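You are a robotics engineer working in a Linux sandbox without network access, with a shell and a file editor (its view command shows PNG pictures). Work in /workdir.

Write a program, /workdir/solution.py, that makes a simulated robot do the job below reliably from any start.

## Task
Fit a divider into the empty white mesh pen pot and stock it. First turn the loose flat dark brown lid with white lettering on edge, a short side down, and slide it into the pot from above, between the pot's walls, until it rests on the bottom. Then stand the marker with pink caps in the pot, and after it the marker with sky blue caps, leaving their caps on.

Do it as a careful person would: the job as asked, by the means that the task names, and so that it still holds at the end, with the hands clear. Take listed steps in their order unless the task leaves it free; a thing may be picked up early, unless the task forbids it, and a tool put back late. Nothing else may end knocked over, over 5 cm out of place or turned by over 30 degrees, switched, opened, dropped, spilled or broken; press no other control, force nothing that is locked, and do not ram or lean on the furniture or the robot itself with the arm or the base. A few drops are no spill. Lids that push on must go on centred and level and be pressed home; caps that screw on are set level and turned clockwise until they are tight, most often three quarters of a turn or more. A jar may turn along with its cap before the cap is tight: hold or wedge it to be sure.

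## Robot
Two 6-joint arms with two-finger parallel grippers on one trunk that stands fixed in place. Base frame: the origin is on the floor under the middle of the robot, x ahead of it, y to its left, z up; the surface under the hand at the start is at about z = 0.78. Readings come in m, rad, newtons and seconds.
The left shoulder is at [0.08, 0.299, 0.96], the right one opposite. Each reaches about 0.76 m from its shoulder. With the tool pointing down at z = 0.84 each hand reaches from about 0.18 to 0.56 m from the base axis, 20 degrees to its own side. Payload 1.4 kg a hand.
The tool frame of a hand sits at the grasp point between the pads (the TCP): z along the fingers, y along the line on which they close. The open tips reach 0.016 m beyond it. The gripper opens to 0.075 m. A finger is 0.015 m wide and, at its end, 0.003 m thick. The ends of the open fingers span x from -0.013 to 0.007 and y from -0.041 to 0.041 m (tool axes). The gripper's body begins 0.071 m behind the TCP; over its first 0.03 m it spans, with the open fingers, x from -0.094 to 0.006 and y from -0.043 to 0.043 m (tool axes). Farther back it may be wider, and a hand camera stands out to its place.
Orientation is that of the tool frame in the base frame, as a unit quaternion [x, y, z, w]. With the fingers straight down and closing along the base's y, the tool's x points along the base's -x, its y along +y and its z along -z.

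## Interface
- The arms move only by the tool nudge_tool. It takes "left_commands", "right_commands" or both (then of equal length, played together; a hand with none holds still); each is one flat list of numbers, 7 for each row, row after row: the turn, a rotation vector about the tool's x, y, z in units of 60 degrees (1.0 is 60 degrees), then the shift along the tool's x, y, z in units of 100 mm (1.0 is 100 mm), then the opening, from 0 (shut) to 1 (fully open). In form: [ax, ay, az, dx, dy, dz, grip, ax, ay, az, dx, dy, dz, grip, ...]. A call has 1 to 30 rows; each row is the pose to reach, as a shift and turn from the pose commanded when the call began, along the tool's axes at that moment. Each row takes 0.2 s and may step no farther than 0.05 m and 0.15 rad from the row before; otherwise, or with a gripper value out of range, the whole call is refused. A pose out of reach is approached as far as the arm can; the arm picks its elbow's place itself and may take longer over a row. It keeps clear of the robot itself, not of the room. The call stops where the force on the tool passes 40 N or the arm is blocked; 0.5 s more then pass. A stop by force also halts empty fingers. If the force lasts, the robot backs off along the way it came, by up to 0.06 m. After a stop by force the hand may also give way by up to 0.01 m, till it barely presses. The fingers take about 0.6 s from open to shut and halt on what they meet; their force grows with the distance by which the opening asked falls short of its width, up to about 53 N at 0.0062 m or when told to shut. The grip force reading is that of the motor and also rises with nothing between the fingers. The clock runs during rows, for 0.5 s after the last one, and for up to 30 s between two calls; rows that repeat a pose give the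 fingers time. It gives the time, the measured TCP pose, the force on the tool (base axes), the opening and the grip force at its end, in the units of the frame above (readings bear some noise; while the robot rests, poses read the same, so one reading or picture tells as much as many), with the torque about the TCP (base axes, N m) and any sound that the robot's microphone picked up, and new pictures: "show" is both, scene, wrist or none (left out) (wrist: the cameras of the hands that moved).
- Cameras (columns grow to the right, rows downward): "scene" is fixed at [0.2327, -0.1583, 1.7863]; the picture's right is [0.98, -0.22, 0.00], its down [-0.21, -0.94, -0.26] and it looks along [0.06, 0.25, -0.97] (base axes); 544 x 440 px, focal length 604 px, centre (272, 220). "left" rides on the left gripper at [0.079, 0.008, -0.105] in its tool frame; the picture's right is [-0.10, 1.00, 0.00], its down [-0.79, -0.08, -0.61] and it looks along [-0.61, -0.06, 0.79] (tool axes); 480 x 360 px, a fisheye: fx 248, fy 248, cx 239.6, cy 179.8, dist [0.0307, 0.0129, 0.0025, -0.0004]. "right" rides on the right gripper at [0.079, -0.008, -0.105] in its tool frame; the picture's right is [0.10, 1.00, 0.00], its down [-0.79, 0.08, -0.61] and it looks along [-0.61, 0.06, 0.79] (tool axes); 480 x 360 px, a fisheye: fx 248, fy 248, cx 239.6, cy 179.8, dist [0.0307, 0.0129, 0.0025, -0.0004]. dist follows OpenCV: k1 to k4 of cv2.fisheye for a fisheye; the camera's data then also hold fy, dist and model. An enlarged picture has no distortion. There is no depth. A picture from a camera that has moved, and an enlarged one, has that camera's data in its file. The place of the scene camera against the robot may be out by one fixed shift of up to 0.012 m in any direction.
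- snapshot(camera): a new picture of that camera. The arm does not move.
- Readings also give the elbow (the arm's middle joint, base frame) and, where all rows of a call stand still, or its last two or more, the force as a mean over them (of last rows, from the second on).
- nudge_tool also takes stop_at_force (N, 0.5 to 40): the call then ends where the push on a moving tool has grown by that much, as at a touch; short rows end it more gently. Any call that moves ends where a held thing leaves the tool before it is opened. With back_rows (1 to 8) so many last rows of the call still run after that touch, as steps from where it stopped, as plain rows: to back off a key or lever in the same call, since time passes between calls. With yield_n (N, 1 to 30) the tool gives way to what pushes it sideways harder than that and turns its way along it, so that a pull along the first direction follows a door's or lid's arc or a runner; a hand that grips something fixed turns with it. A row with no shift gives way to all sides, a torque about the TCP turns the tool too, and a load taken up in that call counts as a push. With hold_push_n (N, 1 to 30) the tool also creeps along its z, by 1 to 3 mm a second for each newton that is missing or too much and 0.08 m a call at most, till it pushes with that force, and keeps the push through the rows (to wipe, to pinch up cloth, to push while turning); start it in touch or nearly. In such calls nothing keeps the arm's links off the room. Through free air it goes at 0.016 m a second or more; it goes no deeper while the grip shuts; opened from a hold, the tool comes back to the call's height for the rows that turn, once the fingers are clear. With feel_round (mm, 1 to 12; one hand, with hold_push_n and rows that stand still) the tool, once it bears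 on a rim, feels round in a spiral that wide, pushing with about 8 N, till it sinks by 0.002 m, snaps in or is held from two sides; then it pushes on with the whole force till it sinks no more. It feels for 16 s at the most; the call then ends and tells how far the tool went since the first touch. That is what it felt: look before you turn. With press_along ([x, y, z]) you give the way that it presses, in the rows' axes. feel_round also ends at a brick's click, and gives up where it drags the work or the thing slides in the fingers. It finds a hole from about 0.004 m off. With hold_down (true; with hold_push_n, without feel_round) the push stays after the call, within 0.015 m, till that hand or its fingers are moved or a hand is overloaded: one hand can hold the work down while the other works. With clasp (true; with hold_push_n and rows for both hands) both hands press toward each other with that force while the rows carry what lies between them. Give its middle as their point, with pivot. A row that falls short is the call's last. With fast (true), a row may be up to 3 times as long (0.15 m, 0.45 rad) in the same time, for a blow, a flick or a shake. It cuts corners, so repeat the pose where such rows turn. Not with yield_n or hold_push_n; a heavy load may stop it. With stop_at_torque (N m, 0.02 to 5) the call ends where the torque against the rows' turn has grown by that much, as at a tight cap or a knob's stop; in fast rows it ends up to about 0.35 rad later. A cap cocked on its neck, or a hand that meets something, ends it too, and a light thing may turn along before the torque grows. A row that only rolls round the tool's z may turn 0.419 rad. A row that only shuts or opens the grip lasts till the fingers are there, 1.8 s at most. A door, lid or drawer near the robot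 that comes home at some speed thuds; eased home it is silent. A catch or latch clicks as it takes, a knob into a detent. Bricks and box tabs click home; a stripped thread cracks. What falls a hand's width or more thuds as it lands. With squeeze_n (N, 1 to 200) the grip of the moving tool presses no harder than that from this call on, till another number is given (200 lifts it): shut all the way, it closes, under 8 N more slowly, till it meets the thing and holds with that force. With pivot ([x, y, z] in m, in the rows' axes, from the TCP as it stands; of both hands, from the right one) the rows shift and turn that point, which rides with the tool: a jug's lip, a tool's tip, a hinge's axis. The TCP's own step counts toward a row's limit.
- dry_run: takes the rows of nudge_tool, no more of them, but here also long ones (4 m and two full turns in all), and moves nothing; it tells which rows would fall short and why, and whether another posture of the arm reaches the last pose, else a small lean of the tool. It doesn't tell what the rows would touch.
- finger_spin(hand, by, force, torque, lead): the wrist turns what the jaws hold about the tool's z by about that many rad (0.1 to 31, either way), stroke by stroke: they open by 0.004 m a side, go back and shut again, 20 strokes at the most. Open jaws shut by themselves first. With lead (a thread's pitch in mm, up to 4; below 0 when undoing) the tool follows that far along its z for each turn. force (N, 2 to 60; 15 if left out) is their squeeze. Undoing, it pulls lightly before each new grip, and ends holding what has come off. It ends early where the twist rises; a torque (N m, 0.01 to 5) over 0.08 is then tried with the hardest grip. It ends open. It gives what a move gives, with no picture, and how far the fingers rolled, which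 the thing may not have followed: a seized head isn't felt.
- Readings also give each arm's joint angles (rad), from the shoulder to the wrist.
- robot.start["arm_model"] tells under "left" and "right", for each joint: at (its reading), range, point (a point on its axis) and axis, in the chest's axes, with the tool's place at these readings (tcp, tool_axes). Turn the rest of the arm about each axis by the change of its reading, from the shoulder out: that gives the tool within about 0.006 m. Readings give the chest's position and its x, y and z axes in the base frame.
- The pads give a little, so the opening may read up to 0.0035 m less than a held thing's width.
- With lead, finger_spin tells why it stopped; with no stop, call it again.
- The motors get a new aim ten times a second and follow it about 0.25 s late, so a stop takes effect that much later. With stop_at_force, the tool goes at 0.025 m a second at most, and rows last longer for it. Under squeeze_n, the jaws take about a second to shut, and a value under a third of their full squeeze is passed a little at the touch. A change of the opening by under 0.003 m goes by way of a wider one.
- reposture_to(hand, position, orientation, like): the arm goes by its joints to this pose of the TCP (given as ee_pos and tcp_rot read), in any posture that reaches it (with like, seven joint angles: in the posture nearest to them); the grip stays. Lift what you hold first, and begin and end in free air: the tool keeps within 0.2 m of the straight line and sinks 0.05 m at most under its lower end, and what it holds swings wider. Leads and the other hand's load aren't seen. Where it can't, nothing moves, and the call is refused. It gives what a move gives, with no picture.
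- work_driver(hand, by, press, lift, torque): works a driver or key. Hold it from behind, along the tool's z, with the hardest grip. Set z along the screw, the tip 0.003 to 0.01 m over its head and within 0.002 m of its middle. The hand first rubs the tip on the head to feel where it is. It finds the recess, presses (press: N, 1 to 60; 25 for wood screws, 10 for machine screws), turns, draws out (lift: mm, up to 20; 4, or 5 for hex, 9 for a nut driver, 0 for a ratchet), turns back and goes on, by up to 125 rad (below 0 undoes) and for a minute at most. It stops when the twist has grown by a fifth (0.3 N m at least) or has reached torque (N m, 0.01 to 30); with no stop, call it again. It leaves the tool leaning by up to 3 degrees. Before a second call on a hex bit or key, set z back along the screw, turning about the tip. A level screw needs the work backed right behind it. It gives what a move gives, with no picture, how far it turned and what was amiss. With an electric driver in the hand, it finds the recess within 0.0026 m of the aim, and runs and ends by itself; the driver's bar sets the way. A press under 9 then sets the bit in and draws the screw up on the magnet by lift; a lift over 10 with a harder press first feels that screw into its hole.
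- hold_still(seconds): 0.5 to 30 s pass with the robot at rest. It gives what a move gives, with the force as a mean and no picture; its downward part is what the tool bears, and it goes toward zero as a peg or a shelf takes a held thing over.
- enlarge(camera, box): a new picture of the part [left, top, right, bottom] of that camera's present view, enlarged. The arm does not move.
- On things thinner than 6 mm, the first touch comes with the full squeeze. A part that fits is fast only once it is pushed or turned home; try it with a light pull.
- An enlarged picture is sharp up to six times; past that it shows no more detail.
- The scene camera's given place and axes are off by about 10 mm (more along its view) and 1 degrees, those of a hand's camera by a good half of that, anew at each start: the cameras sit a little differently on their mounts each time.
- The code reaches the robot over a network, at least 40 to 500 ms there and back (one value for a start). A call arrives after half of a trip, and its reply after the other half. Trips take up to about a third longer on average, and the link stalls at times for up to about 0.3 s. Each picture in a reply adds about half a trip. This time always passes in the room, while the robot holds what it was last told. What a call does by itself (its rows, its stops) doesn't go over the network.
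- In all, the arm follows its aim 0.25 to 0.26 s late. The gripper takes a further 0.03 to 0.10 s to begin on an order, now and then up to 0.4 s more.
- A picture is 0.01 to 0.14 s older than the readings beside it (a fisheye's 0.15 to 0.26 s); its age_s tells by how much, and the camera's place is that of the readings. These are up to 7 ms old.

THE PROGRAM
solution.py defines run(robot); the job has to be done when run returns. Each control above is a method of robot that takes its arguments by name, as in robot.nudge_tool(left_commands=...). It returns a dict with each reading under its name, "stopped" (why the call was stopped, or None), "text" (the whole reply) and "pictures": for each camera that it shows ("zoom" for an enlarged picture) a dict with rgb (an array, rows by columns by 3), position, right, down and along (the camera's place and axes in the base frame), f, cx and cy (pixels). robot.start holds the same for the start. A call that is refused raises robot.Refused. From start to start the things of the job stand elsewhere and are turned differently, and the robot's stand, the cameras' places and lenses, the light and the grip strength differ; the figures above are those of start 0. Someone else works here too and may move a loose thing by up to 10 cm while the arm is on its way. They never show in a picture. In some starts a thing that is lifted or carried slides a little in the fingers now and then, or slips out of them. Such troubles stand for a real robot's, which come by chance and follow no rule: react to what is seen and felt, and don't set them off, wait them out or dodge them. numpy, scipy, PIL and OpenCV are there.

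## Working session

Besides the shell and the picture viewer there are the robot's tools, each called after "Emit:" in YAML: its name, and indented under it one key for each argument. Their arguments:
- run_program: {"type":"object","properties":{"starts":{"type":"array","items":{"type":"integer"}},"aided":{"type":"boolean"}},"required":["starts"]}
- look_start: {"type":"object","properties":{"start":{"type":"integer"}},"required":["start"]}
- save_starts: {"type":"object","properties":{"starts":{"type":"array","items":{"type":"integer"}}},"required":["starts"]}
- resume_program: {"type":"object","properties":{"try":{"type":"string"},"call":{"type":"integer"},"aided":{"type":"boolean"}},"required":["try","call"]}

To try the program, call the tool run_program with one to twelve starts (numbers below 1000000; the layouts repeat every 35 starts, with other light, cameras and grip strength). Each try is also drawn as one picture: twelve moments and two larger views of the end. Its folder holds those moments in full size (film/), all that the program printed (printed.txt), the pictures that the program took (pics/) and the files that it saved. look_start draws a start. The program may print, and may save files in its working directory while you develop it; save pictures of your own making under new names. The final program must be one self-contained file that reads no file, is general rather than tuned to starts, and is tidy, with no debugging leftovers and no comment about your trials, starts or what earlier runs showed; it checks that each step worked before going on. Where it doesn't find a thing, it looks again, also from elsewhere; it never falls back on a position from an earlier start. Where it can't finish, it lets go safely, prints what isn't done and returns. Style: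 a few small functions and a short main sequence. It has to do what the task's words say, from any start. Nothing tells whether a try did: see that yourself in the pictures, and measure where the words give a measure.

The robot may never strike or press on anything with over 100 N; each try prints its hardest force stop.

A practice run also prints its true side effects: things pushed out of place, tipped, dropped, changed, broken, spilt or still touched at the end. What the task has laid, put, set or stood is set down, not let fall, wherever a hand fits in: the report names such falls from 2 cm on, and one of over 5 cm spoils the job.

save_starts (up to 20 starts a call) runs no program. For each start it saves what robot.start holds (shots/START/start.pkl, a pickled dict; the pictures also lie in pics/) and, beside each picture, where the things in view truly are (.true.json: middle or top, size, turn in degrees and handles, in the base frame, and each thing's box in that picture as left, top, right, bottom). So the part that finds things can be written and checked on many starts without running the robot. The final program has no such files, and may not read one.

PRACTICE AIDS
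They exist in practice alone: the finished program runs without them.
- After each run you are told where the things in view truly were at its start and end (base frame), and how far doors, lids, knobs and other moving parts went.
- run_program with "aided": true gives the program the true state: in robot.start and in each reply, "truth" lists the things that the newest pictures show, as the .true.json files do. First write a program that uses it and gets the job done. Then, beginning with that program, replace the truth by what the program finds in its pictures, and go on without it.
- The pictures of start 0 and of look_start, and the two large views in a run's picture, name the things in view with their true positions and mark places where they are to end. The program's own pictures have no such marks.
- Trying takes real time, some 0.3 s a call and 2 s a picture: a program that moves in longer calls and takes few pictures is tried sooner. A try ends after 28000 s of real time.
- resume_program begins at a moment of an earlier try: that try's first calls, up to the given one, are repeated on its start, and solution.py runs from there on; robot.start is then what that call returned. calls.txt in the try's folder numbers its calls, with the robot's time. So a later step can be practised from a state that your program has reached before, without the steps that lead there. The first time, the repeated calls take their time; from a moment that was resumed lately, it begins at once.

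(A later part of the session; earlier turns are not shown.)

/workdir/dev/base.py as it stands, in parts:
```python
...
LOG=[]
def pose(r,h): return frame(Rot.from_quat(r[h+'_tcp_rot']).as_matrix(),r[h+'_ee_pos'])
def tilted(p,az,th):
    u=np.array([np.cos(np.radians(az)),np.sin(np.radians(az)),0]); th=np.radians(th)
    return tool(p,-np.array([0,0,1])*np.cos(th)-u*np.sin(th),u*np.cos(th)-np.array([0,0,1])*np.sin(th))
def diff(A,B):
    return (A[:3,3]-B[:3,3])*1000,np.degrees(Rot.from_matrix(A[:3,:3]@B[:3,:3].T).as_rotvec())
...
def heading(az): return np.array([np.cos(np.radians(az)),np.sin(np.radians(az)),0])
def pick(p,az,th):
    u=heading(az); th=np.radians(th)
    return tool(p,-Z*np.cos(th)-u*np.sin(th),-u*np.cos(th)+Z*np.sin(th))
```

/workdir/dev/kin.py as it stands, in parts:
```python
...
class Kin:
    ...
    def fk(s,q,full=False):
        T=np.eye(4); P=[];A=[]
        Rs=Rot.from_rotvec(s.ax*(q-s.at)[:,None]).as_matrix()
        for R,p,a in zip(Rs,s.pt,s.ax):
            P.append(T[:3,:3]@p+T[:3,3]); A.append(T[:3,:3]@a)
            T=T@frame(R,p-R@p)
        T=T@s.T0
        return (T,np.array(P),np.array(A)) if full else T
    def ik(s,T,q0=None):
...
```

Emit:
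run_program:
  starts: [0,1,3]
  aided: true

```text
start 0: the program ran to its end; ended at 123 s after 147 calls; force stops 0; side effects: none; picture: runs/005_start0/film.png
truly, at the start (base frame, m): brown ink pad lid middle [0.4, -0.1, 0.786], turned -90.0 degrees; pen pot top [0.421, 0.044, 0.784], turned 61.0 degrees; pink marker middle [0.37, 0.215, 0.787], turned 0.0 degrees; sky blue marker middle [0.46, 0.235, 0.787], turned 0.0 degrees; pink brush tip cap middle [0.37, 0.262, 0.787], turned 0.0 degrees; sky blue brush tip cap middle [0.46, 0.282, 0.787], turned 0.0 degrees; pink fine tip cap middle [0.37, 0.138, 0.787], turned 180.0 degrees; sky blue fine tip cap middle [0.46, 0.158, 0.787], turned 180.0 degrees; pen pot middle [0.421, 0.044, 0.829], turned 61.0 degrees; dotted embossing plate middle [0.575, -0.475, 0.783], turned -88.0 degrees; dark green fine tip cap middle [0.609, 0.322, 0.787], turned 54.0 degrees; green card strip middle [0.59, -0.31, 0.78]; dark green marker middle [0.672, 0.278, 0.787], turned -126.0 degrees; turtle card strip middle [0.642, 0.125, 0.784]; stamp scrubber middle [0.575, 0.54, 0.786], turned -88.0 degrees; white card panel middle [0.598, -0.195, 0.78]
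truly, at the end (base frame, m): brown ink pad lid middle [0.4, -0.1, 0.786], turned -90.0 degrees; pen pot top [0.421, 0.044, 0.784], turned 61.0 degrees; pink marker middle [0.37, 0.215, 0.787], turned 0.0 degrees; sky blue marker middle [0.46, 0.235, 0.787], turned 0.0 degrees; pen pot middle [0.421, 0.044, 0.829], turned 61.0 degrees; pink brush tip cap middle [0.37, 0.262, 0.787], turned 0.0 degrees; sky blue brush tip cap middle [0.46, 0.282, 0.787], turned 0.0 degrees; pink fine tip cap middle [0.37, 0.138, 0.787], turned 180.0 degrees; sky blue fine tip cap middle [0.46, 0.158, 0.787], turned 180.0 degrees; light green marker middle [0.626, 0.004, 0.79], turned 157.0 degrees; white card panel middle [0.598, -0.195, 0.78]; grid paper pad middle [0.646, 0.092, 0.782], turned -92.0 degrees; turtle card strip middle [0.642, 0.125, 0.784]; dark green fine tip cap middle [0.609, 0.322, 0.787], turned 54.0 degrees; green card strip middle [0.59, -0.31, 0.78]; dark green marker middle [0.672, 0.278, 0.787], turned -126.0 degrees
truly, parts that move: square punch lever turns from 0 (shut) to 20 (open) degrees: -0 at the start, -0 to -0 on the way, -0 at the end
pick plain 0
[[ 1.2  0.7  2.6  0.1  0.7  0.1  2.3 10.6  3.7  4.1  2.   2.3]
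 [ 0.6  0.4  1.2  0.1  0.3  0.1  1.7  3.7  4.2  6.2  2.3  1.3]
 [ 1.3  0.4  1.   0.2  0.2  0.1  1.2  3.2  3.1  5.   2.8  2.1]
 [ 1.   0.3  1.   0.1  0.1  0.1  0.9  2.9  4.   3.4  2.   2. ]]
pick ff 1.0
[[0.9 0.9 0.7 0.  0.3 0.1 2.5 3.5 2.1 4.2 0.1 3.7]
 [1.  0.6 0.9 0.  0.1 0.2 1.9 4.9 5.2 5.  0.  2.5]
 [0.9 0.6 0.8 0.  0.2 0.2 1.9 1.9 3.6 5.3 0.  4.7]
 [1.3 0.9 1.1 0.  0.2 0.2 2.6 2.5 6.3 6.2 0.1 2.6]]
pick ff 0.7
[[1.3 0.6 0.7 0.1 0.2 0.1 1.6 4.7 6.2 4.9 1.9 2.4]
 [1.  0.5 0.5 0.  0.2 0.2 1.4 4.4 5.5 6.1 0.6 2.9]
 [1.  0.4 0.7 0.  0.2 0.1 1.2 2.1 2.9 5.3 0.5 2.2]
 [0.9 0.6 0.8 0.  0.3 0.2 1.9 2.1 2.9 3.7 0.6 3.3]]
ins plain 0
[[ 2.7  1.7  2.9  0.3  0.3  0.2  3.5 11.1 11.5  9.6  6.5  2.7]
 [ 0.8  0.7  1.9  0.2  0.3  0.1  2.2  1.8  6.6  6.9  3.9  1.5]
 [ 0.4  0.4  0.9  0.1  0.2  0.1  1.9  1.9  2.7  5.5  3.9  1.5]
 [ 0.7  0.6  1.2  0.2  0.2  0.2  3.   1.3  3.7  3.1  6.1  1.3]]
ins ff 1.0
[[ 0.5  0.7  2.8  0.4  0.4  0.3  3.1  6.1  6.6 11.4  7.2  2. ]
 [ 0.8  0.7  1.3  0.2  0.3  0.1  1.6  4.6  5.6  6.2  3.4  1.9]
 [ 1.   0.9  1.1  0.2  0.1  0.2  2.   0.8  3.   3.1  3.5  2.2]
 [ 1.6  1.2  2.1  0.2  0.2  0.3  3.2  2.6  5.5  3.9  5.5  1.7]]
ins ff 0.7
[[0.9 1.  2.  0.2 0.3 0.2 2.3 2.9 4.5 6.  2.6 2.5]
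 [0.7 0.7 1.5 0.2 0.2 0.2 1.7 2.3 3.3 3.4 5.5 1.7]
 [0.6 0.5 0.8 0.1 0.1 0.2 1.8 1.2 3.8 4.8 3.4 2.3]
 [0.7 1.4 1.9 0.1 0.4 0.2 3.8 2.4 5.6 6.6 5.4 1.4]]

start 1: the program ran to its end; ended at 133 s after 147 calls; force stops 0; side effects: none; picture: runs/005_start1/film.png
truly, at the start (base frame, m): brown ink pad lid middle [0.45, -0.15, 0.786], turned -90.0 degrees; pen pot top [0.482, -0.018, 0.784], turned 4.0 degrees; pink marker middle [0.42, 0.165, 0.787], turned 0.0 degrees; sky blue marker middle [0.51, 0.185, 0.787], turned 0.0 degrees; pink fine tip cap middle [0.42, 0.088, 0.787], turned 180.0 degrees; pink brush tip cap middle [0.42, 0.212, 0.787], turned 0.0 degrees; pen pot middle [0.482, -0.018, 0.829], turned 4.0 degrees; sky blue fine tip cap middle [0.51, 0.108, 0.787], turned 180.0 degrees; sky blue brush tip cap middle [0.51, 0.232, 0.787], turned 0.0 degrees; dotted embossing plate middle [0.625, -0.525, 0.783], turned -88.0 degrees; green card strip middle [0.64, -0.36, 0.78]; dark green fine tip cap middle [0.659, 0.272, 0.787], turned 54.0 degrees; turtle card strip middle [0.692, 0.075, 0.784]
truly, at the end (base frame, m): brown ink pad lid middle [0.45, -0.15, 0.786], turned -90.0 degrees; pen pot top [0.482, -0.018, 0.784], turned 4.0 degrees; pink marker middle [0.42, 0.165, 0.787], turned 0.0 degrees; sky blue marker middle [0.51, 0.185, 0.787], turned 0.0 degrees; pen pot middle [0.482, -0.018, 0.829], turned 4.0 degrees; pink fine tip cap middle [0.42, 0.088, 0.787], turned 180.0 degrees; pink brush tip cap middle [0.42, 0.212, 0.787], turned 0.0 degrees; sky blue fine tip cap middle [0.51, 0.108, 0.787], turned 180.0 degrees; sky blue brush tip cap middle [0.51, 0.232, 0.787], turned 0.0 degrees; light green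 marker middle [0.676, -0.046, 0.79], turned 157.0 degrees; grid paper pad middle [0.696, 0.042, 0.782], turned -92.0 degrees; turtle card strip middle [0.692, 0.075, 0.784]; white card panel middle [0.648, -0.245, 0.78]; dark green fine tip cap middle [0.659, 0.272, 0.787], turned 54.0 degrees; green card strip middle [0.64, -0.36, 0.78]
pick plain 0
[[ 1.9  0.6  3.1  0.1  0.6  0.2  2.2 12.4  9.1  4.   1.1  4.6]
 [ 0.6  0.4  0.9  0.   0.1  0.1  1.2  3.   3.3  2.4  0.7  2.9]
 [ 0.9  0.4  0.8  0.   0.2  0.2  1.2  2.8  3.8  2.5  0.6  3.8]
 [ 0.1  0.4  1.4  0.   0.3  0.1  1.1  6.3  3.9  4.7  0.5  3.7]]
pick ff 1.0
[[2.  0.7 1.5 0.3 0.5 0.2 2.9 3.7 4.2 5.9 4.6 4.9]
 [1.3 1.  0.6 0.3 0.3 0.3 1.7 2.8 4.2 6.9 5.  4. ]
 [0.8 1.1 0.9 0.2 0.3 0.2 3.3 2.7 6.3 7.2 3.  3.2]
 [0.8 0.5 1.2 0.2 0.3 0.2 2.3 2.4 3.9 8.  3.7 4.2]]
pick ff 0.7
[[0.8 1.1 1.3 0.1 0.4 0.2 3.2 5.5 3.5 5.5 0.9 2.9]
 [0.8 0.3 0.9 0.2 0.2 0.1 0.8 2.6 2.7 4.9 3.  3.5]
 [1.1 0.7 0.7 0.1 0.3 0.1 2.4 1.4 3.7 4.4 1.5 0.8]
 [1.  0.8 0.9 0.1 0.3 0.2 2.8 1.3 4.1 5.7 2.2 2. ]]
ins plain 0
[[ 3.5  0.9  3.4  0.3  0.4  0.3  5.6 11.9  8.9 10.5  6.3  5.2]
 [ 0.9  0.6  2.2  0.2  0.3  0.1  2.3  4.6  2.5  2.6  3.6  2.4]
 [ 0.7  0.6  1.6  0.2  0.2  0.2  1.2  2.8  2.5  2.9  3.3  2.3]
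 [ 0.5  0.6  0.8  0.1  0.1  0.2  1.7  1.4  3.6  3.   4.4  2.4]]
ins ff 1.0
[[1.8 1.7 3.1 0.3 0.4 0.3 4.  4.8 5.9 4.  5.8 3.2]
 [0.4 1.  0.9 0.3 0.2 0.3 3.2 1.8 2.8 5.4 8.6 2. ]
 [1.1 1.1 1.6 0.3 0.3 0.3 1.7 1.1 2.9 4.7 7.3 2.5]
 [1.2 1.5 2.9 0.4 0.3 0.4 2.  2.3 6.7 5.6 8.5 1.8]]
ins ff 0.7
[[1.7 1.5 3.  0.3 0.4 0.2 4.2 4.  5.2 6.5 3.6 4.8]
 [0.7 0.8 2.1 0.2 0.3 0.3 2.4 3.7 4.7 4.5 6.2 2.6]
 [0.7 0.8 2.2 0.3 0.3 0.2 1.8 3.1 4.2 6.3 6.8 2. ]
 [0.8 0.8 2.  0.3 0.3 0.2 1.9 3.6 3.2 4.  5.2 2.9]]

start 3: the program ran to its end; ended at 176 s after 147 calls; force stops 0; side effects: none; picture: runs/005_start3/film.png
truly, at the start (base frame, m): brown ink pad lid middle [0.45, -0.15, 0.786], turned -90.0 degrees; pen pot top [0.487, 0.001, 0.784], turned -75.0 degrees; pink marker middle [0.42, 0.165, 0.787], turned 0.0 degrees; sky blue marker middle [0.51, 0.185, 0.787], turned 0.0 degrees; pink fine tip cap middle [0.42, 0.088, 0.787], turned 180.0 degrees; pink brush tip cap middle [0.42, 0.212, 0.787], turned 0.0 degrees; pen pot middle [0.487, 0.001, 0.829], turned -75.0 degrees; sky blue fine tip cap middle [0.51, 0.108, 0.787], turned 180.0 degrees; sky blue brush tip cap middle [0.51, 0.232, 0.787], turned 0.0 degrees; dotted embossing plate middle [0.625, -0.525, 0.783], turned -88.0 degrees; green card strip middle [0.64, -0.36, 0.78]; dark green fine tip cap middle [0.659, 0.272, 0.787], turned 54.0 degrees
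truly, at the end (base frame, m): brown ink pad lid middle [0.45, -0.15, 0.786], turned -90.0 degrees; pen pot top [0.487, 0.001, 0.784], turned -75.0 degrees; pink marker middle [0.42, 0.165, 0.787], turned 0.0 degrees; sky blue marker middle [0.51, 0.185, 0.787], turned 0.0 degrees; pen pot middle [0.487, 0.001, 0.829], turned -75.0 degrees; pink fine tip cap middle [0.42, 0.088, 0.787], turned 180.0 degrees; pink brush tip cap middle [0.42, 0.212, 0.787], turned 0.0 degrees; sky blue fine tip cap middle [0.51, 0.108, 0.787], turned 180.0 degrees; sky blue brush tip cap middle [0.51, 0.232, 0.787], turned 0.0 degrees; light green marker middle [0.676, -0.046, 0.79], turned 157.0 degrees; grid paper pad middle [0.696, 0.042, 0.782], turned -92.0 degrees; turtle card strip middle [0.692, 0.075, 0.784]; white card panel middle [0.648, -0.245, 0.78]; green card strip middle [0.64, -0.36, 0.78]; dark green fine tip cap middle [0.659, 0.272, 0.787], turned 54.0 degrees
pick plain 0
[[ 1.7  0.6  2.5  0.1  0.6  0.2  2.2 12.7  9.   4.6  1.5  3.3]
 [ 1.1  0.6  1.7  0.1  0.3  0.1  1.8  6.   4.5  3.1  2.4  2.3]
 [ 0.8  0.5  0.8  0.1  0.3  0.1  1.2  3.1  3.   3.7  2.   2.4]
 [ 0.3  0.5  0.4  0.1  0.1  0.1  1.9  3.4  3.6  3.5  2.4  2.7]]
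pick ff 1.0
[[ 2.2  0.6  2.8  0.1  0.7  0.2  2.2 11.6  4.4 10.4  2.   3.3]
 [ 2.5  0.6  1.5  0.1  0.6  0.1  1.7  2.8  6.4  7.7  1.5  1.7]
 [ 2.8  1.   2.3  0.1  0.5  0.1  2.4  2.3  9.5  4.   2.4  1.9]
 [ 2.2  0.7  2.2  0.1  0.4  0.2  2.1  3.3 10.6  9.3  2.2  1.6]]
pick ff 0.7
[[1.7 0.9 1.7 0.2 0.5 0.2 2.3 6.7 6.3 5.1 2.6 3.4]
 [1.3 0.3 1.  0.1 0.2 0.1 1.4 1.7 3.3 2.6 2.1 2.8]
 [1.1 0.6 0.9 0.2 0.1 0.1 2.2 1.9 4.6 3.2 3.1 1.8]
 [0.6 0.4 0.3 0.1 0.2 0.2 0.8 1.2 2.  3.4 2.2 3.3]]
ins plain 0
[[ 3.   1.   2.8  0.3  0.5  0.2  3.6 12.   6.8 11.7  3.6  3. ]
 [ 1.2  0.4  1.1  0.2  0.4  0.2  1.2  5.1  4.9  7.9  2.7  2.7]
 [ 0.6  0.6  1.7  0.2  0.2  0.1  1.4  3.6  8.3  9.9  2.1  2.8]
 [ 1.2  1.   1.4  0.2  0.3  0.1  1.6  3.7  6.9  8.1  1.8  1.7]]
ins ff 1.0
[[1.5 1.8 2.  0.3 0.2 0.4 3.3 6.1 7.6 6.  4.2 3.2]
 [1.4 1.8 1.1 0.3 0.2 0.4 2.8 1.2 2.3 3.9 6.7 3.1]
 [1.1 1.7 1.5 0.3 0.1 0.4 2.3 1.7 4.6 2.4 6.  3.3]
 [0.9 1.5 1.7 0.3 0.2 0.4 1.9 1.1 4.5 4.3 6.7 3. ]]
ins ff 0.7
[[1.2 1.3 1.4 0.1 0.3 0.2 2.8 3.7 3.  6.3 2.3 3.4]
 [0.9 0.8 1.7 0.3 0.3 0.3 2.7 3.8 3.5 5.  6.  2.8]
 [0.6 0.7 1.3 0.2 0.1 0.3 1.6 1.6 2.3 2.  5.9 2.9]
 [0.7 0.7 1.  0.1 0.1 0.1 2.3 1.7 4.8 3.6 3.2 1.8]]
```

```bash
cd /workdir; for d in $(ls -d runs/* | tail -3); do echo $d; cat $d/printed.txt; done
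```

```text
runs/005_start0
pick plain 0
[[ 1.2  0.7  2.6  0.1  0.7  0.1  2.3 10.6  3.7  4.1  2.   2.3]
 [ 0.6  0.4  1.2  0.1  0.3  0.1  1.7  3.7  4.2  6.2  2.3  1.3]
 [ 1.3  0.4  1.   0.2  0.2  0.1  1.2  3.2  3.1  5.   2.8  2.1]
 [ 1.   0.3  1.   0.1  0.1  0.1  0.9  2.9  4.   3.4  2.   2. ]]
pick ff 1.0
[[0.9 0.9 0.7 0.  0.3 0.1 2.5 3.5 2.1 4.2 0.1 3.7]
 [1.  0.6 0.9 0.  0.1 0.2 1.9 4.9 5.2 5.  0.  2.5]
 [0.9 0.6 0.8 0.  0.2 0.2 1.9 1.9 3.6 5.3 0.  4.7]
 [1.3 0.9 1.1 0.  0.2 0.2 2.6 2.5 6.3 6.2 0.1 2.6]]
pick ff 0.7
[[1.3 0.6 0.7 0.1 0.2 0.1 1.6 4.7 6.2 4.9 1.9 2.4]
 [1.  0.5 0.5 0.  0.2 0.2 1.4 4.4 5.5 6.1 0.6 2.9]
 [1.  0.4 0.7 0.  0.2 0.1 1.2 2.1 2.9 5.3 0.5 2.2]
 [0.9 0.6 0.8 0.  0.3 0.2 1.9 2.1 2.9 3.7 0.6 3.3]]
ins plain 0
[[ 2.7  1.7  2.9  0.3  0.3  0.2  3.5 11.1 11.5  9.6  6.5  2.7]
 [ 0.8  0.7  1.9  0.2  0.3  0.1  2.2  1.8  6.6  6.9  3.9  1.5]
 [ 0.4  0.4  0.9  0.1  0.2  0.1  1.9  1.9  2.7  5.5  3.9  1.5]
 [ 0.7  0.6  1.2  0.2  0.2  0.2  3.   1.3  3.7  3.1  6.1  1.3]]
ins ff 1.0
[[ 0.5  0.7  2.8  0.4  0.4  0.3  3.1  6.1  6.6 11.4  7.2  2. ]
 [ 0.8  0.7  1.3  0.2  0.3  0.1  1.6  4.6  5.6  6.2  3.4  1.9]
 [ 1.   0.9  1.1  0.2  0.1  0.2  2.   0.8  3.   3.1  3.5  2.2]
 [ 1.6  1.2  2.1  0.2  0.2  0.3  3.2  2.6  5.5  3.9  5.5  1.7]]
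ins ff 0.7
[[0.9 1.  2.  0.2 0.3 0.2 2.3 2.9 4.5 6.  2.6 2.5]
 [0.7 0.7 1.5 0.2 0.2 0.2 1.7 2.3 3.3 3.4 5.5 1.7]
 [0.6 0.5 0.8 0.1 0.1 0.2 1.8 1.2 3.8 4.8 3.4 2.3]
 [0.7 1.4 1.9 0.1 0.4 0.2 3.8 2.4 5.6 6.6 5.4 1.4]]
runs/005_start1
pick plain 0
[[ 1.9  0.6  3.1  0.1  0.6  0.2  2.2 12.4  9.1  4.   1.1  4.6]
 [ 0.6  0.4  0.9  0.   0.1  0.1  1.2  3.   3.3  2.4  0.7  2.9]
 [ 0.9  0.4  0.8  0.   0.2  0.2  1.2  2.8  3.8  2.5  0.6  3.8]
 [ 0.1  0.4  1.4  0.   0.3  0.1  1.1  6.3  3.9  4.7  0.5  3.7]]
pick ff 1.0
[[2.  0.7 1.5 0.3 0.5 0.2 2.9 3.7 4.2 5.9 4.6 4.9]
 [1.3 1.  0.6 0.3 0.3 0.3 1.7 2.8 4.2 6.9 5.  4. ]
 [0.8 1.1 0.9 0.2 0.3 0.2 3.3 2.7 6.3 7.2 3.  3.2]
 [0.8 0.5 1.2 0.2 0.3 0.2 2.3 2.4 3.9 8.  3.7 4.2]]
pick ff 0.7
[[0.8 1.1 1.3 0.1 0.4 0.2 3.2 5.5 3.5 5.5 0.9 2.9]
 [0.8 0.3 0.9 0.2 0.2 0.1 0.8 2.6 2.7 4.9 3.  3.5]
 [1.1 0.7 0.7 0.1 0.3 0.1 2.4 1.4 3.7 4.4 1.5 0.8]
 [1.  0.8 0.9 0.1 0.3 0.2 2.8 1.3 4.1 5.7 2.2 2. ]]
ins plain 0
[[ 3.5  0.9  3.4  0.3  0.4  0.3  5.6 11.9  8.9 10.5  6.3  5.2]
 [ 0.9  0.6  2.2  0.2  0.3  0.1  2.3  4.6  2.5  2.6  3.6  2.4]
 [ 0.7  0.6  1.6  0.2  0.2  0.2  1.2  2.8  2.5  2.9  3.3  2.3]
 [ 0.5  0.6  0.8  0.1  0.1  0.2  1.7  1.4  3.6  3.   4.4  2.4]]
ins ff 1.0
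[[1.8 1.7 3.1 0.3 0.4 0.3 4.  4.8 5.9 4.  5.8 3.2]
 [0.4 1.  0.9 0.3 0.2 0.3 3.2 1.8 2.8 5.4 8.6 2. ]
 [1.1 1.1 1.6 0.3 0.3 0.3 1.7 1.1 2.9 4.7 7.3 2.5]
 [1.2 1.5 2.9 0.4 0.3 0.4 2.  2.3 6.7 5.6 8.5 1.8]]
ins ff 0.7
[[1.7 1.5 3.  0.3 0.4 0.2 4.2 4.  5.2 6.5 3.6 4.8]
 [0.7 0.8 2.1 0.2 0.3 0.3 2.4 3.7 4.7 4.5 6.2 2.6]
 [0.7 0.8 2.2 0.3 0.3 0.2 1.8 3.1 4.2 6.3 6.8 2. ]
 [0.8 0.8 2.  0.3 0.3 0.2 1.9 3.6 3.2 4.  5.2 2.9]]
runs/005_start3
pick plain 0
[[ 1.7  0.6  2.5  0.1  0.6  0.2  2.2 12.7  9.   4.6  1.5  3.3]
 [ 1.1  0.6  1.7  0.1  0.3  0.1  1.8  6.   4.5  3.1  2.4  2.3]
 [ 0.8  0.5  0.8  0.1  0.3  0.1  1.2  3.1  3.   3.7  2.   2.4]
 [ 0.3  0.5  0.4  0.1  0.1  0.1  1.9  3.4  3.6  3.5  2.4  2.7]]
pick ff 1.0
[[ 2.2  0.6  2.8  0.1  0.7  0.2  2.2 11.6  4.4 10.4  2.   3.3]
 [ 2.5  0.6  1.5  0.1  0.6  0.1  1.7  2.8  6.4  7.7  1.5  1.7]
 [ 2.8  1.   2.3  0.1  0.5  0.1  2.4  2.3  9.5  4.   2.4  1.9]
 [ 2.2  0.7  2.2  0.1  0.4  0.2  2.1  3.3 10.6  9.3  2.2  1.6]]
pick ff 0.7
[[1.7 0.9 1.7 0.2 0.5 0.2 2.3 6.7 6.3 5.1 2.6 3.4]
 [1.3 0.3 1.  0.1 0.2 0.1 1.4 1.7 3.3 2.6 2.1 2.8]
 [1.1 0.6 0.9 0.2 0.1 0.1 2.2 1.9 4.6 3.2 3.1 1.8]
 [0.6 0.4 0.3 0.1 0.2 0.2 0.8 1.2 2.  3.4 2.2 3.3]]
ins plain 0
[[ 3.   1.   2.8  0.3  0.5  0.2  3.6 12.   6.8 11.7  3.6  3. ]
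 [ 1.2  0.4  1.1  0.2  0.4  0.2  1.2  5.1  4.9  7.9  2.7  2.7]
 [ 0.6  0.6  1.7  0.2  0.2  0.1  1.4  3.6  8.3  9.9  2.1  2.8]
 [ 1.2  1.   1.4  0.2  0.3  0.1  1.6  3.7  6.9  8.1  1.8  1.7]]
ins ff 1.0
[[1.5 1.8 2.  0.3 0.2 0.4 3.3 6.1 7.6 6.  4.2 3.2]
 [1.4 1.8 1.1 0.3 0.2 0.4 2.8 1.2 2.3 3.9 6.7 3.1]
 [1.1 1.7 1.5 0.3 0.1 0.4 2.3 1.7 4.6 2.4 6.  3.3]
 [0.9 1.5 1.7 0.3 0.2 0.4 1.9 1.1 4.5 4.3 6.7 3. ]]
ins ff 0.7
[[1.2 1.3 1.4 0.1 0.3 0.2 2.8 3.7 3.  6.3 2.3 3.4]
 [0.9 0.8 1.7 0.3 0.3 0.3 2.7 3.8 3.5 5.  6.  2.8]
 [0.6 0.7 1.3 0.2 0.1 0.3 1.6 1.6 2.3 2.  5.9 2.9]
 [0.7 0.7 1.  0.1 0.1 0.1 2.3 1.7 4.8 3.6 3.2 1.8]]
```

```bash
cd /workdir && cat > dev/arm0.py <<'E'
class Arm:
    def __init__(s,robot,h):
        s.r=robot; s.h=h; s.k=Kin(robot.start,h); s.last=robot.start; s.grip=1.
    def T(s): return pose(s.last,s.h)
    def q(s):
        q=np.array(s.last[s.h+'_joint angles'])[s.k.use]
        return s.k.ik(s.T(),q)[0]
    def go(s,T,tag='',grip=None,hold=0,rate=.1,**k):
        if grip is not None: s.grip=grip
        q0=s.q(); q1,e=s.k.ik(T,q0); d=q1-q0
        if e>1e-3: print('unreachable',tag,e)
        n=int(np.ceil(max(abs(d).max()/rate,1)))
        while True:
            Ts=[s.k.fk(q0+d*f) for f in np.arange(0,n+1)/n]
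            st=[np.linalg.inv(a)@b for a,b in zip(Ts,Ts[1:])]
            if max(np.linalg.norm(D[:3,3]) for D in st)<.045 and max(Rot.from_matrix(D[:3,:3]).magnitude() for D in st)<.14: break
            n+=1
        for i in range(0,n,28):
            B=np.linalg.inv(Ts[i]); rows=[]; part=Ts[i+1:i+29]; last=i+28>=n
            for F in part+[part[-1]]*(hold if last else 0):
                D=B@F; rows+=list(Rot.from_matrix(D[:3,:3]).as_rotvec()/(np.pi/3))+list(D[:3,3]*10)+[s.grip]
            s.last=s.r.nudge_tool(**{s.h+'_commands':[float(x) for x in rows]},**(k if last else {}))
        LOG.append((tag,s.last))
        print(tag,s.h,s.last['time'],*diff(s.T(),T),s.last['stopped'],s.last[s.h+'_ft_force'],s.last[s.h+'_finger_gap'])
        return s.last
def box(pic,p,half):
    d=np.array(p)-pic['position']; z=d@pic['along']
    u=pic['cx']+pic['f']*(d@pic['right'])/z; v=pic['cy']+pic['f']*(d@pic['down'])/z
    return [int(u-half),int(v-half),int(u+half),int(v+half)]
def truth(r,name): return [t for t in r['truth'] if t['name']==name and 'centre' in t][0]
E
cat > dev/e4.py <<'E'
def run(robot):
    np.set_printoptions(precision=1,suppress=True,linewidth=200)
    R=Arm(robot,'right'); L=Arm(robot,'left'); LOG.append(('start',robot.start))
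    try:
        L.go(tilted([.25,.45,1.0],200,10),'park'); R.go(tilted([.25,-.45,1.0],160,10),'park')
        r=robot.snapshot(camera='scene'); LOG.append(('scene',r))
        pot=np.array(truth(r,'pen pot')['centre']); lid=np.array(truth(r,'brown ink pad lid')['centre'])
        for bx in ([272,0,544,220],[272,220,544,440],[0,0,272,220],[0,220,272,440]): LOG.append(('quad',robot.enlarge(camera='scene',box=bx)))
        for d in ([0,0,.14],[0,0,.09],[0,0,.05],[.02,0,.05],[0,0,.05],[-.02,0,.05],[0,0,.05],[0,.02,.05],[0,0,.05],[0,0,.14]):
            R.go(pick(lid+[0,-.04,0]+d,-90,30),'pick',show='wrist',hold=1)
        R.go(pick(lid+[0,-.04,.2],-70,10),'up')
        az=np.degrees(np.arctan2(-.3-pot[1],.06-pot[0])); a=heading(az); l=np.cross(Z,a); p=pot+[0,0,.16]
        for th in (20,40): R.go(tilted(p+a*.08,az,th),'turn',show='wrist',hold=1)
        for d in (a*.08,a*.0,l*.09,a*0,-l*.09,a*0,-a*.03,a*0,-Z*.06,a*0):
            R.go(tilted(p+d,az,55),'ins',show='wrist',hold=1)
    finally: pickle.dump(LOG,open('log.pkl','wb'))
E
cat dev/kin.py dev/base.py dev/arm0.py dev/e4.py > solution.py
```

```text
(no output)
```

Emit:
run_program:
  starts: [0,1,8,3]
  aided: true

```text
start 0: the program crashed; ended at 4 s after 3 calls; force stops 0; side effects: none; picture: runs/006_start0/film.png
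truly, at the start (base frame, m): brown ink pad lid middle [0.4, -0.1, 0.786], turned -90.0 degrees; pen pot top [0.421, 0.044, 0.784], turned 61.0 degrees; pink marker middle [0.37, 0.215, 0.787], turned 0.0 degrees; sky blue marker middle [0.46, 0.235, 0.787], turned 0.0 degrees; pink brush tip cap middle [0.37, 0.262, 0.787], turned 0.0 degrees; sky blue brush tip cap middle [0.46, 0.282, 0.787], turned 0.0 degrees; pink fine tip cap middle [0.37, 0.138, 0.787], turned 180.0 degrees; sky blue fine tip cap middle [0.46, 0.158, 0.787], turned 180.0 degrees; pen pot middle [0.421, 0.044, 0.829], turned 61.0 degrees; dotted embossing plate middle [0.575, -0.475, 0.783], turned -88.0 degrees; dark green fine tip cap middle [0.609, 0.322, 0.787], turned 54.0 degrees; green card strip middle [0.59, -0.31, 0.78]; dark green marker middle [0.672, 0.278, 0.787], turned -126.0 degrees; turtle card strip middle [0.642, 0.125, 0.784]; stamp scrubber middle [0.575, 0.54, 0.786], turned -88.0 degrees; white card panel middle [0.598, -0.195, 0.78]
truly, at the end (base frame, m): brown ink pad lid middle [0.4, -0.1, 0.786], turned -90.0 degrees; pen pot top [0.421, 0.044, 0.784], turned 61.0 degrees; pink marker middle [0.37, 0.215, 0.787], turned 0.0 degrees; sky blue marker middle [0.46, 0.235, 0.787], turned 0.0 degrees; pink brush tip cap middle [0.37, 0.262, 0.787], turned 0.0 degrees; sky blue brush tip cap middle [0.46, 0.282, 0.787], turned 0.0 degrees; pencil middle [0.35, 0.7, 0.784], turned -90.0 degrees; pencil middle [0.4, 0.7, 0.784], turned -90.0 degrees; dotted embossing plate middle [0.575, -0.475, 0.783], turned -88.0 degrees; stamp scrubber middle [0.575, 0.54, 0.786], turned -88.0 degrees; pink fine tip cap middle [0.37, 0.138, 0.787], turned 180.0 degrees; spray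 button middle [0.58, 0.675, 0.892], slid to -0.0 (shut 0.0, open 0.006); sky blue fine tip cap middle [0.46, 0.158, 0.787], turned 180.0 degrees; stamp cleaner spray middle [0.58, 0.675, 0.83], turned -90.0 degrees; green card strip middle [0.59, -0.31, 0.78]; dark green fine tip cap middle [0.609, 0.322, 0.787], turned 54.0 degrees
truly, parts that move: spray button slides from 0 (shut) to 6 (open) mm: -0 at the start, -0 to -0 on the way, -0 at the end
park left 2.3 [ 0.3  0.3 -1.3] [-0.1  0.4 -0.1] None [3.7, 3.0, 3.4] 0.0749
park right 3.5 [ 0.8 -2.2  0.4] [-0.2  0.6  0.1] None [4.2, -2.5, 2.9] 0.0751
Traceback (most recent call last):
  File "solution.py", line 114, in run
    pot=np.array(truth(r,'pen pot')['centre']); lid=np.array(truth(r,'brown ink pad lid')['centre'])
                 ~~~~~^^^^^^^^^^^^^
  File "solution.py", line 107, in truth
    def truth(r,name): return [t for t in r['truth'] if t['name']==name and 'centre' in t][0]
                              ~~~~~~~~~~~~~~~~~~~~~~~~~~~~~~~~~~~~~~~~~~~~~~~~~~~~~~~~~~~~^^^
IndexError: list index out of range

start 1: the program crashed; ended at 4 s after 3 calls; force stops 0; side effects: none; picture: runs/006_start1/film.png
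truly, at the start (base frame, m): brown ink pad lid middle [0.45, -0.15, 0.786], turned -90.0 degrees; pen pot top [0.482, -0.018, 0.784], turned 4.0 degrees; pink marker middle [0.42, 0.165, 0.787], turned 0.0 degrees; sky blue marker middle [0.51, 0.185, 0.787], turned 0.0 degrees; pink fine tip cap middle [0.42, 0.088, 0.787], turned 180.0 degrees; pink brush tip cap middle [0.42, 0.212, 0.787], turned 0.0 degrees; pen pot middle [0.482, -0.018, 0.829], turned 4.0 degrees; sky blue fine tip cap middle [0.51, 0.108, 0.787], turned 180.0 degrees; sky blue brush tip cap middle [0.51, 0.232, 0.787], turned 0.0 degrees; dotted embossing plate middle [0.625, -0.525, 0.783], turned -88.0 degrees; green card strip middle [0.64, -0.36, 0.78]; dark green fine tip cap middle [0.659, 0.272, 0.787], turned 54.0 degrees; turtle card strip middle [0.692, 0.075, 0.784]
truly, at the end (base frame, m): brown ink pad lid middle [0.45, -0.15, 0.786], turned -90.0 degrees; pen pot top [0.482, -0.018, 0.784], turned 4.0 degrees; pink marker middle [0.42, 0.165, 0.787], turned 0.0 degrees; sky blue marker middle [0.51, 0.185, 0.787], turned 0.0 degrees; pencil middle [0.4, 0.65, 0.784], turned -90.0 degrees; pencil middle [0.45, 0.65, 0.784], turned -90.0 degrees; pink brush tip cap middle [0.42, 0.212, 0.787], turned 0.0 degrees; sky blue brush tip cap middle [0.51, 0.232, 0.787], turned 0.0 degrees; spray button middle [0.63, 0.625, 0.892], slid to -0.0 (shut 0.0, open 0.006); stamp scrubber middle [0.625, 0.49, 0.786], turned -88.0 degrees; dotted embossing plate middle [0.625, -0.525, 0.783], turned -88.0 degrees
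truly, parts that move: spray button slides from 0 (shut) to 6 (open) mm: -0 at the start, -0 to -0 on the way, -0 at the end
park left 3.0 [ 1.9  0.3 -0.7] [0.2 0.5 0.1] None [4.4, 2.7, 2.8] 0.075
park right 4.2 [ 0.4  0.4 -1. ] [-0.2  0.4  0.6] None [5.7, -3.1, 3.2] 0.0748
Traceback (most recent call last):
  File "solution.py", line 114, in run
    pot=np.array(truth(r,'pen pot')['centre']); lid=np.array(truth(r,'brown ink pad lid')['centre'])
                 ~~~~~^^^^^^^^^^^^^
  File "solution.py", line 107, in truth
    def truth(r,name): return [t for t in r['truth'] if t['name']==name and 'centre' in t][0]
                              ~~~~~~~~~~~~~~~~~~~~~~~~~~~~~~~~~~~~~~~~~~~~~~~~~~~~~~~~~~~~^^^
IndexError: list index out of range

start 8: the program crashed; ended at 4 s after 3 calls; force stops 0; side effects: none; picture: runs/006_start8/film.png
truly, at the start (base frame, m): brown ink pad lid middle [0.4, -0.1, 0.786], turned -90.0 degrees; pen pot top [0.421, 0.054, 0.784], turned -9.0 degrees; pink marker middle [0.37, 0.215, 0.787], turned 0.0 degrees; sky blue marker middle [0.46, 0.235, 0.787], turned 0.0 degrees; pink brush tip cap middle [0.37, 0.262, 0.787], turned 0.0 degrees; pink fine tip cap middle [0.37, 0.138, 0.787], turned 180.0 degrees; sky blue brush tip cap middle [0.46, 0.282, 0.787], turned 0.0 degrees; sky blue fine tip cap middle [0.46, 0.158, 0.787], turned 180.0 degrees; pen pot middle [0.421, 0.054, 0.829], turned -9.0 degrees; dotted embossing plate middle [0.575, -0.475, 0.783], turned -88.0 degrees; dark green fine tip cap middle [0.609, 0.322, 0.787], turned 54.0 degrees; green card strip middle [0.59, -0.31, 0.78]; turtle card strip middle [0.642, 0.125, 0.784]; dark green marker middle [0.672, 0.278, 0.787], turned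 -126.0 degrees; grid paper pad middle [0.646, 0.092, 0.782], turned -92.0 degrees; light green marker middle [0.626, 0.004, 0.79], turned 157.0 degrees
truly, at the end (base frame, m): brown ink pad lid middle [0.4, -0.1, 0.786], turned -90.0 degrees; pen pot top [0.421, 0.054, 0.784], turned -9.0 degrees; pink marker middle [0.37, 0.215, 0.787], turned 0.0 degrees; sky blue marker middle [0.46, 0.235, 0.787], turned 0.0 degrees; pink brush tip cap middle [0.37, 0.262, 0.787], turned 0.0 degrees; sky blue brush tip cap middle [0.46, 0.282, 0.787], turned 0.0 degrees; pencil middle [0.35, 0.7, 0.784], turned -90.0 degrees; pencil middle [0.4, 0.7, 0.784], turned -90.0 degrees; dotted embossing plate middle [0.575, -0.475, 0.783], turned -88.0 degrees; pink fine tip cap middle [0.37, 0.138, 0.787], turned 180.0 degrees; stamp scrubber middle [0.575, 0.54, 0.786], turned -88.0 degrees; spray button middle [0.58, 0.675, 0.892], slid to -0.0 (shut 0.0, open 0.006); sky blue fine tip cap middle [0.46, 0.158, 0.787], turned 180.0 degrees; green card strip middle [0.59, -0.31, 0.78]; dark green fine tip cap middle [0.609, 0.322, 0.787], turned 54.0 degrees; stamp cleaner spray middle [0.58, 0.675, 0.83], turned -90.0 degrees
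truly, parts that move: spray button slides from 0 (shut) to 6 (open) mm: -0 at the start, -0 to -0 on the way, -0 at the end
park left 2.5 [0.9 1.4 1.1] [0.1 0.5 0.1] None [-0.3, -0.7, -0.9] 0.0752
park right 3.9 [ 2.  -1.5  0.4] [-0.   0.6  0.5] None [3.7, -2.4, 2.8] 0.0751
Traceback (most recent call last):
  File "solution.py", line 114, in run
    pot=np.array(truth(r,'pen pot')['centre']); lid=np.array(truth(r,'brown ink pad lid')['centre'])
                 ~~~~~^^^^^^^^^^^^^
  File "solution.py", line 107, in truth
    def truth(r,name): return [t for t in r['truth'] if t['name']==name and 'centre' in t][0]
                              ~~~~~~~~~~~~~~~~~~~~~~~~~~~~~~~~~~~~~~~~~~~~~~~~~~~~~~~~~~~~^^^
IndexError: list index out of range

start 3: the program crashed; ended at 6 s after 3 calls; force stops 0; side effects: none; picture: runs/006_start3/film.png
truly, at the start (base frame, m): brown ink pad lid middle [0.45, -0.15, 0.786], turned -90.0 degrees; pen pot top [0.487, 0.001, 0.784], turned -75.0 degrees; pink marker middle [0.42, 0.165, 0.787], turned 0.0 degrees; sky blue marker middle [0.51, 0.185, 0.787], turned 0.0 degrees; pink fine tip cap middle [0.42, 0.088, 0.787], turned 180.0 degrees; pink brush tip cap middle [0.42, 0.212, 0.787], turned 0.0 degrees; pen pot middle [0.487, 0.001, 0.829], turned -75.0 degrees; sky blue fine tip cap middle [0.51, 0.108, 0.787], turned 180.0 degrees; sky blue brush tip cap middle [0.51, 0.232, 0.787], turned 0.0 degrees; dotted embossing plate middle [0.625, -0.525, 0.783], turned -88.0 degrees; green card strip middle [0.64, -0.36, 0.78]; dark green fine tip cap middle [0.659, 0.272, 0.787], turned 54.0 degrees
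truly, at the end (base frame, m): brown ink pad lid middle [0.45, -0.15, 0.786], turned -90.0 degrees; pen pot top [0.487, 0.001, 0.784], turned -75.0 degrees; pink marker middle [0.42, 0.165, 0.787], turned 0.0 degrees; sky blue marker middle [0.51, 0.185, 0.787], turned 0.0 degrees; pencil middle [0.4, 0.65, 0.784], turned -90.0 degrees; pink brush tip cap middle [0.42, 0.212, 0.787], turned 0.0 degrees; pencil middle [0.45, 0.65, 0.784], turned -90.0 degrees; sky blue brush tip cap middle [0.51, 0.232, 0.787], turned 0.0 degrees; stamp scrubber middle [0.625, 0.49, 0.786], turned -88.0 degrees; spray button middle [0.63, 0.625, 0.892], slid to -0.0 (shut 0.0, open 0.006); dotted embossing plate middle [0.625, -0.525, 0.783], turned -88.0 degrees; pink fine tip cap middle [0.42, 0.088, 0.787], turned 180.0 degrees
truly, parts that move: spray button slides from 0 (shut) to 6 (open) mm: -0 at the start, -0 to -0 on the way, -0 at the end
park left 3.2 [-0.1 -1.8 -1.1] [-0.1  0.5  0. ] None [3.4, 2.2, 2.7] 0.075
park right 4.7 [ 1.3 -0.5  1.4] [-0.1  0.4  0.6] None [5.3, -1.7, 3.9] 0.0751
Traceback (most recent call last):
  File "solution.py", line 114, in run
    pot=np.array(truth(r,'pen pot')['centre']); lid=np.array(truth(r,'brown ink pad lid')['centre'])
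                 ~~~~~^^^^^^^^^^^^^
  File "solution.py", line 107, in truth
    def truth(r,name): return [t for t in r['truth'] if t['name']==name and 'centre' in t][0]
                              ~~~~~~~~~~~~~~~~~~~~~~~~~~~~~~~~~~~~~~~~~~~~~~~~~~~~~~~~~~~~^^^
IndexError: list index out of range
```

```bash
cd /workdir && python3 -c "
import pickle
L=pickle.load(open('runs/006_start0/log.pkl','rb'))
print([ (t['name'],list(t)[1]) for t in L[-1][1]['truth']]); print(L[-1][1].keys())
print([ (t['name'],list(t)[1]) for t in L[0][1]['truth']])
"; sed -i "s/truth(r,'pen pot')\['centre'\])/[t for t in robot.start['truth'] if t['name']=='pen pot' and 'top' in t][0]['top'])+[0,0,.045]/; s/truth(r,'brown/truth(robot.start,'brown/" dev/e4.py; cat dev/kin.py dev/base.py dev/arm0.py dev/e4.py > solution.py
```

```text
[('brown ink pad lid', 'centre'), ('pen pot', 'top'), ('pink marker', 'centre'), ('sky blue marker', 'centre'), ('pink brush tip cap', 'centre'), ('sky blue brush tip cap', 'centre'), ('pencil', 'centre'), ('pencil', 'centre'), ('dotted embossing plate', 'centre'), ('stamp scrubber', 'centre'), ('pink fine tip cap', 'centre'), ('spray button', 'centre'), ('sky blue fine tip cap', 'centre'), ('stamp cleaner spray', 'centre'), ('green card strip', 'centre'), ('dark green fine tip cap', 'centre')]
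dict_keys(['stopped', 'text', 'taken', 'truth', 'pictures'])
[('brown ink pad lid', 'centre'), ('pen pot', 'top'), ('pink marker', 'centre'), ('sky blue marker', 'centre'), ('pink brush tip cap', 'centre'), ('sky blue brush tip cap', 'centre'), ('pink fine tip cap', 'centre'), ('sky blue fine tip cap', 'centre'), ('pen pot', 'centre'), ('dotted embossing plate', 'centre'), ('dark green fine tip cap', 'centre'), ('green card strip', 'centre'), ('dark green marker', 'centre'), ('turtle card strip', 'centre'), ('stamp scrubber', 'centre'), ('white card panel', 'centre')]
```

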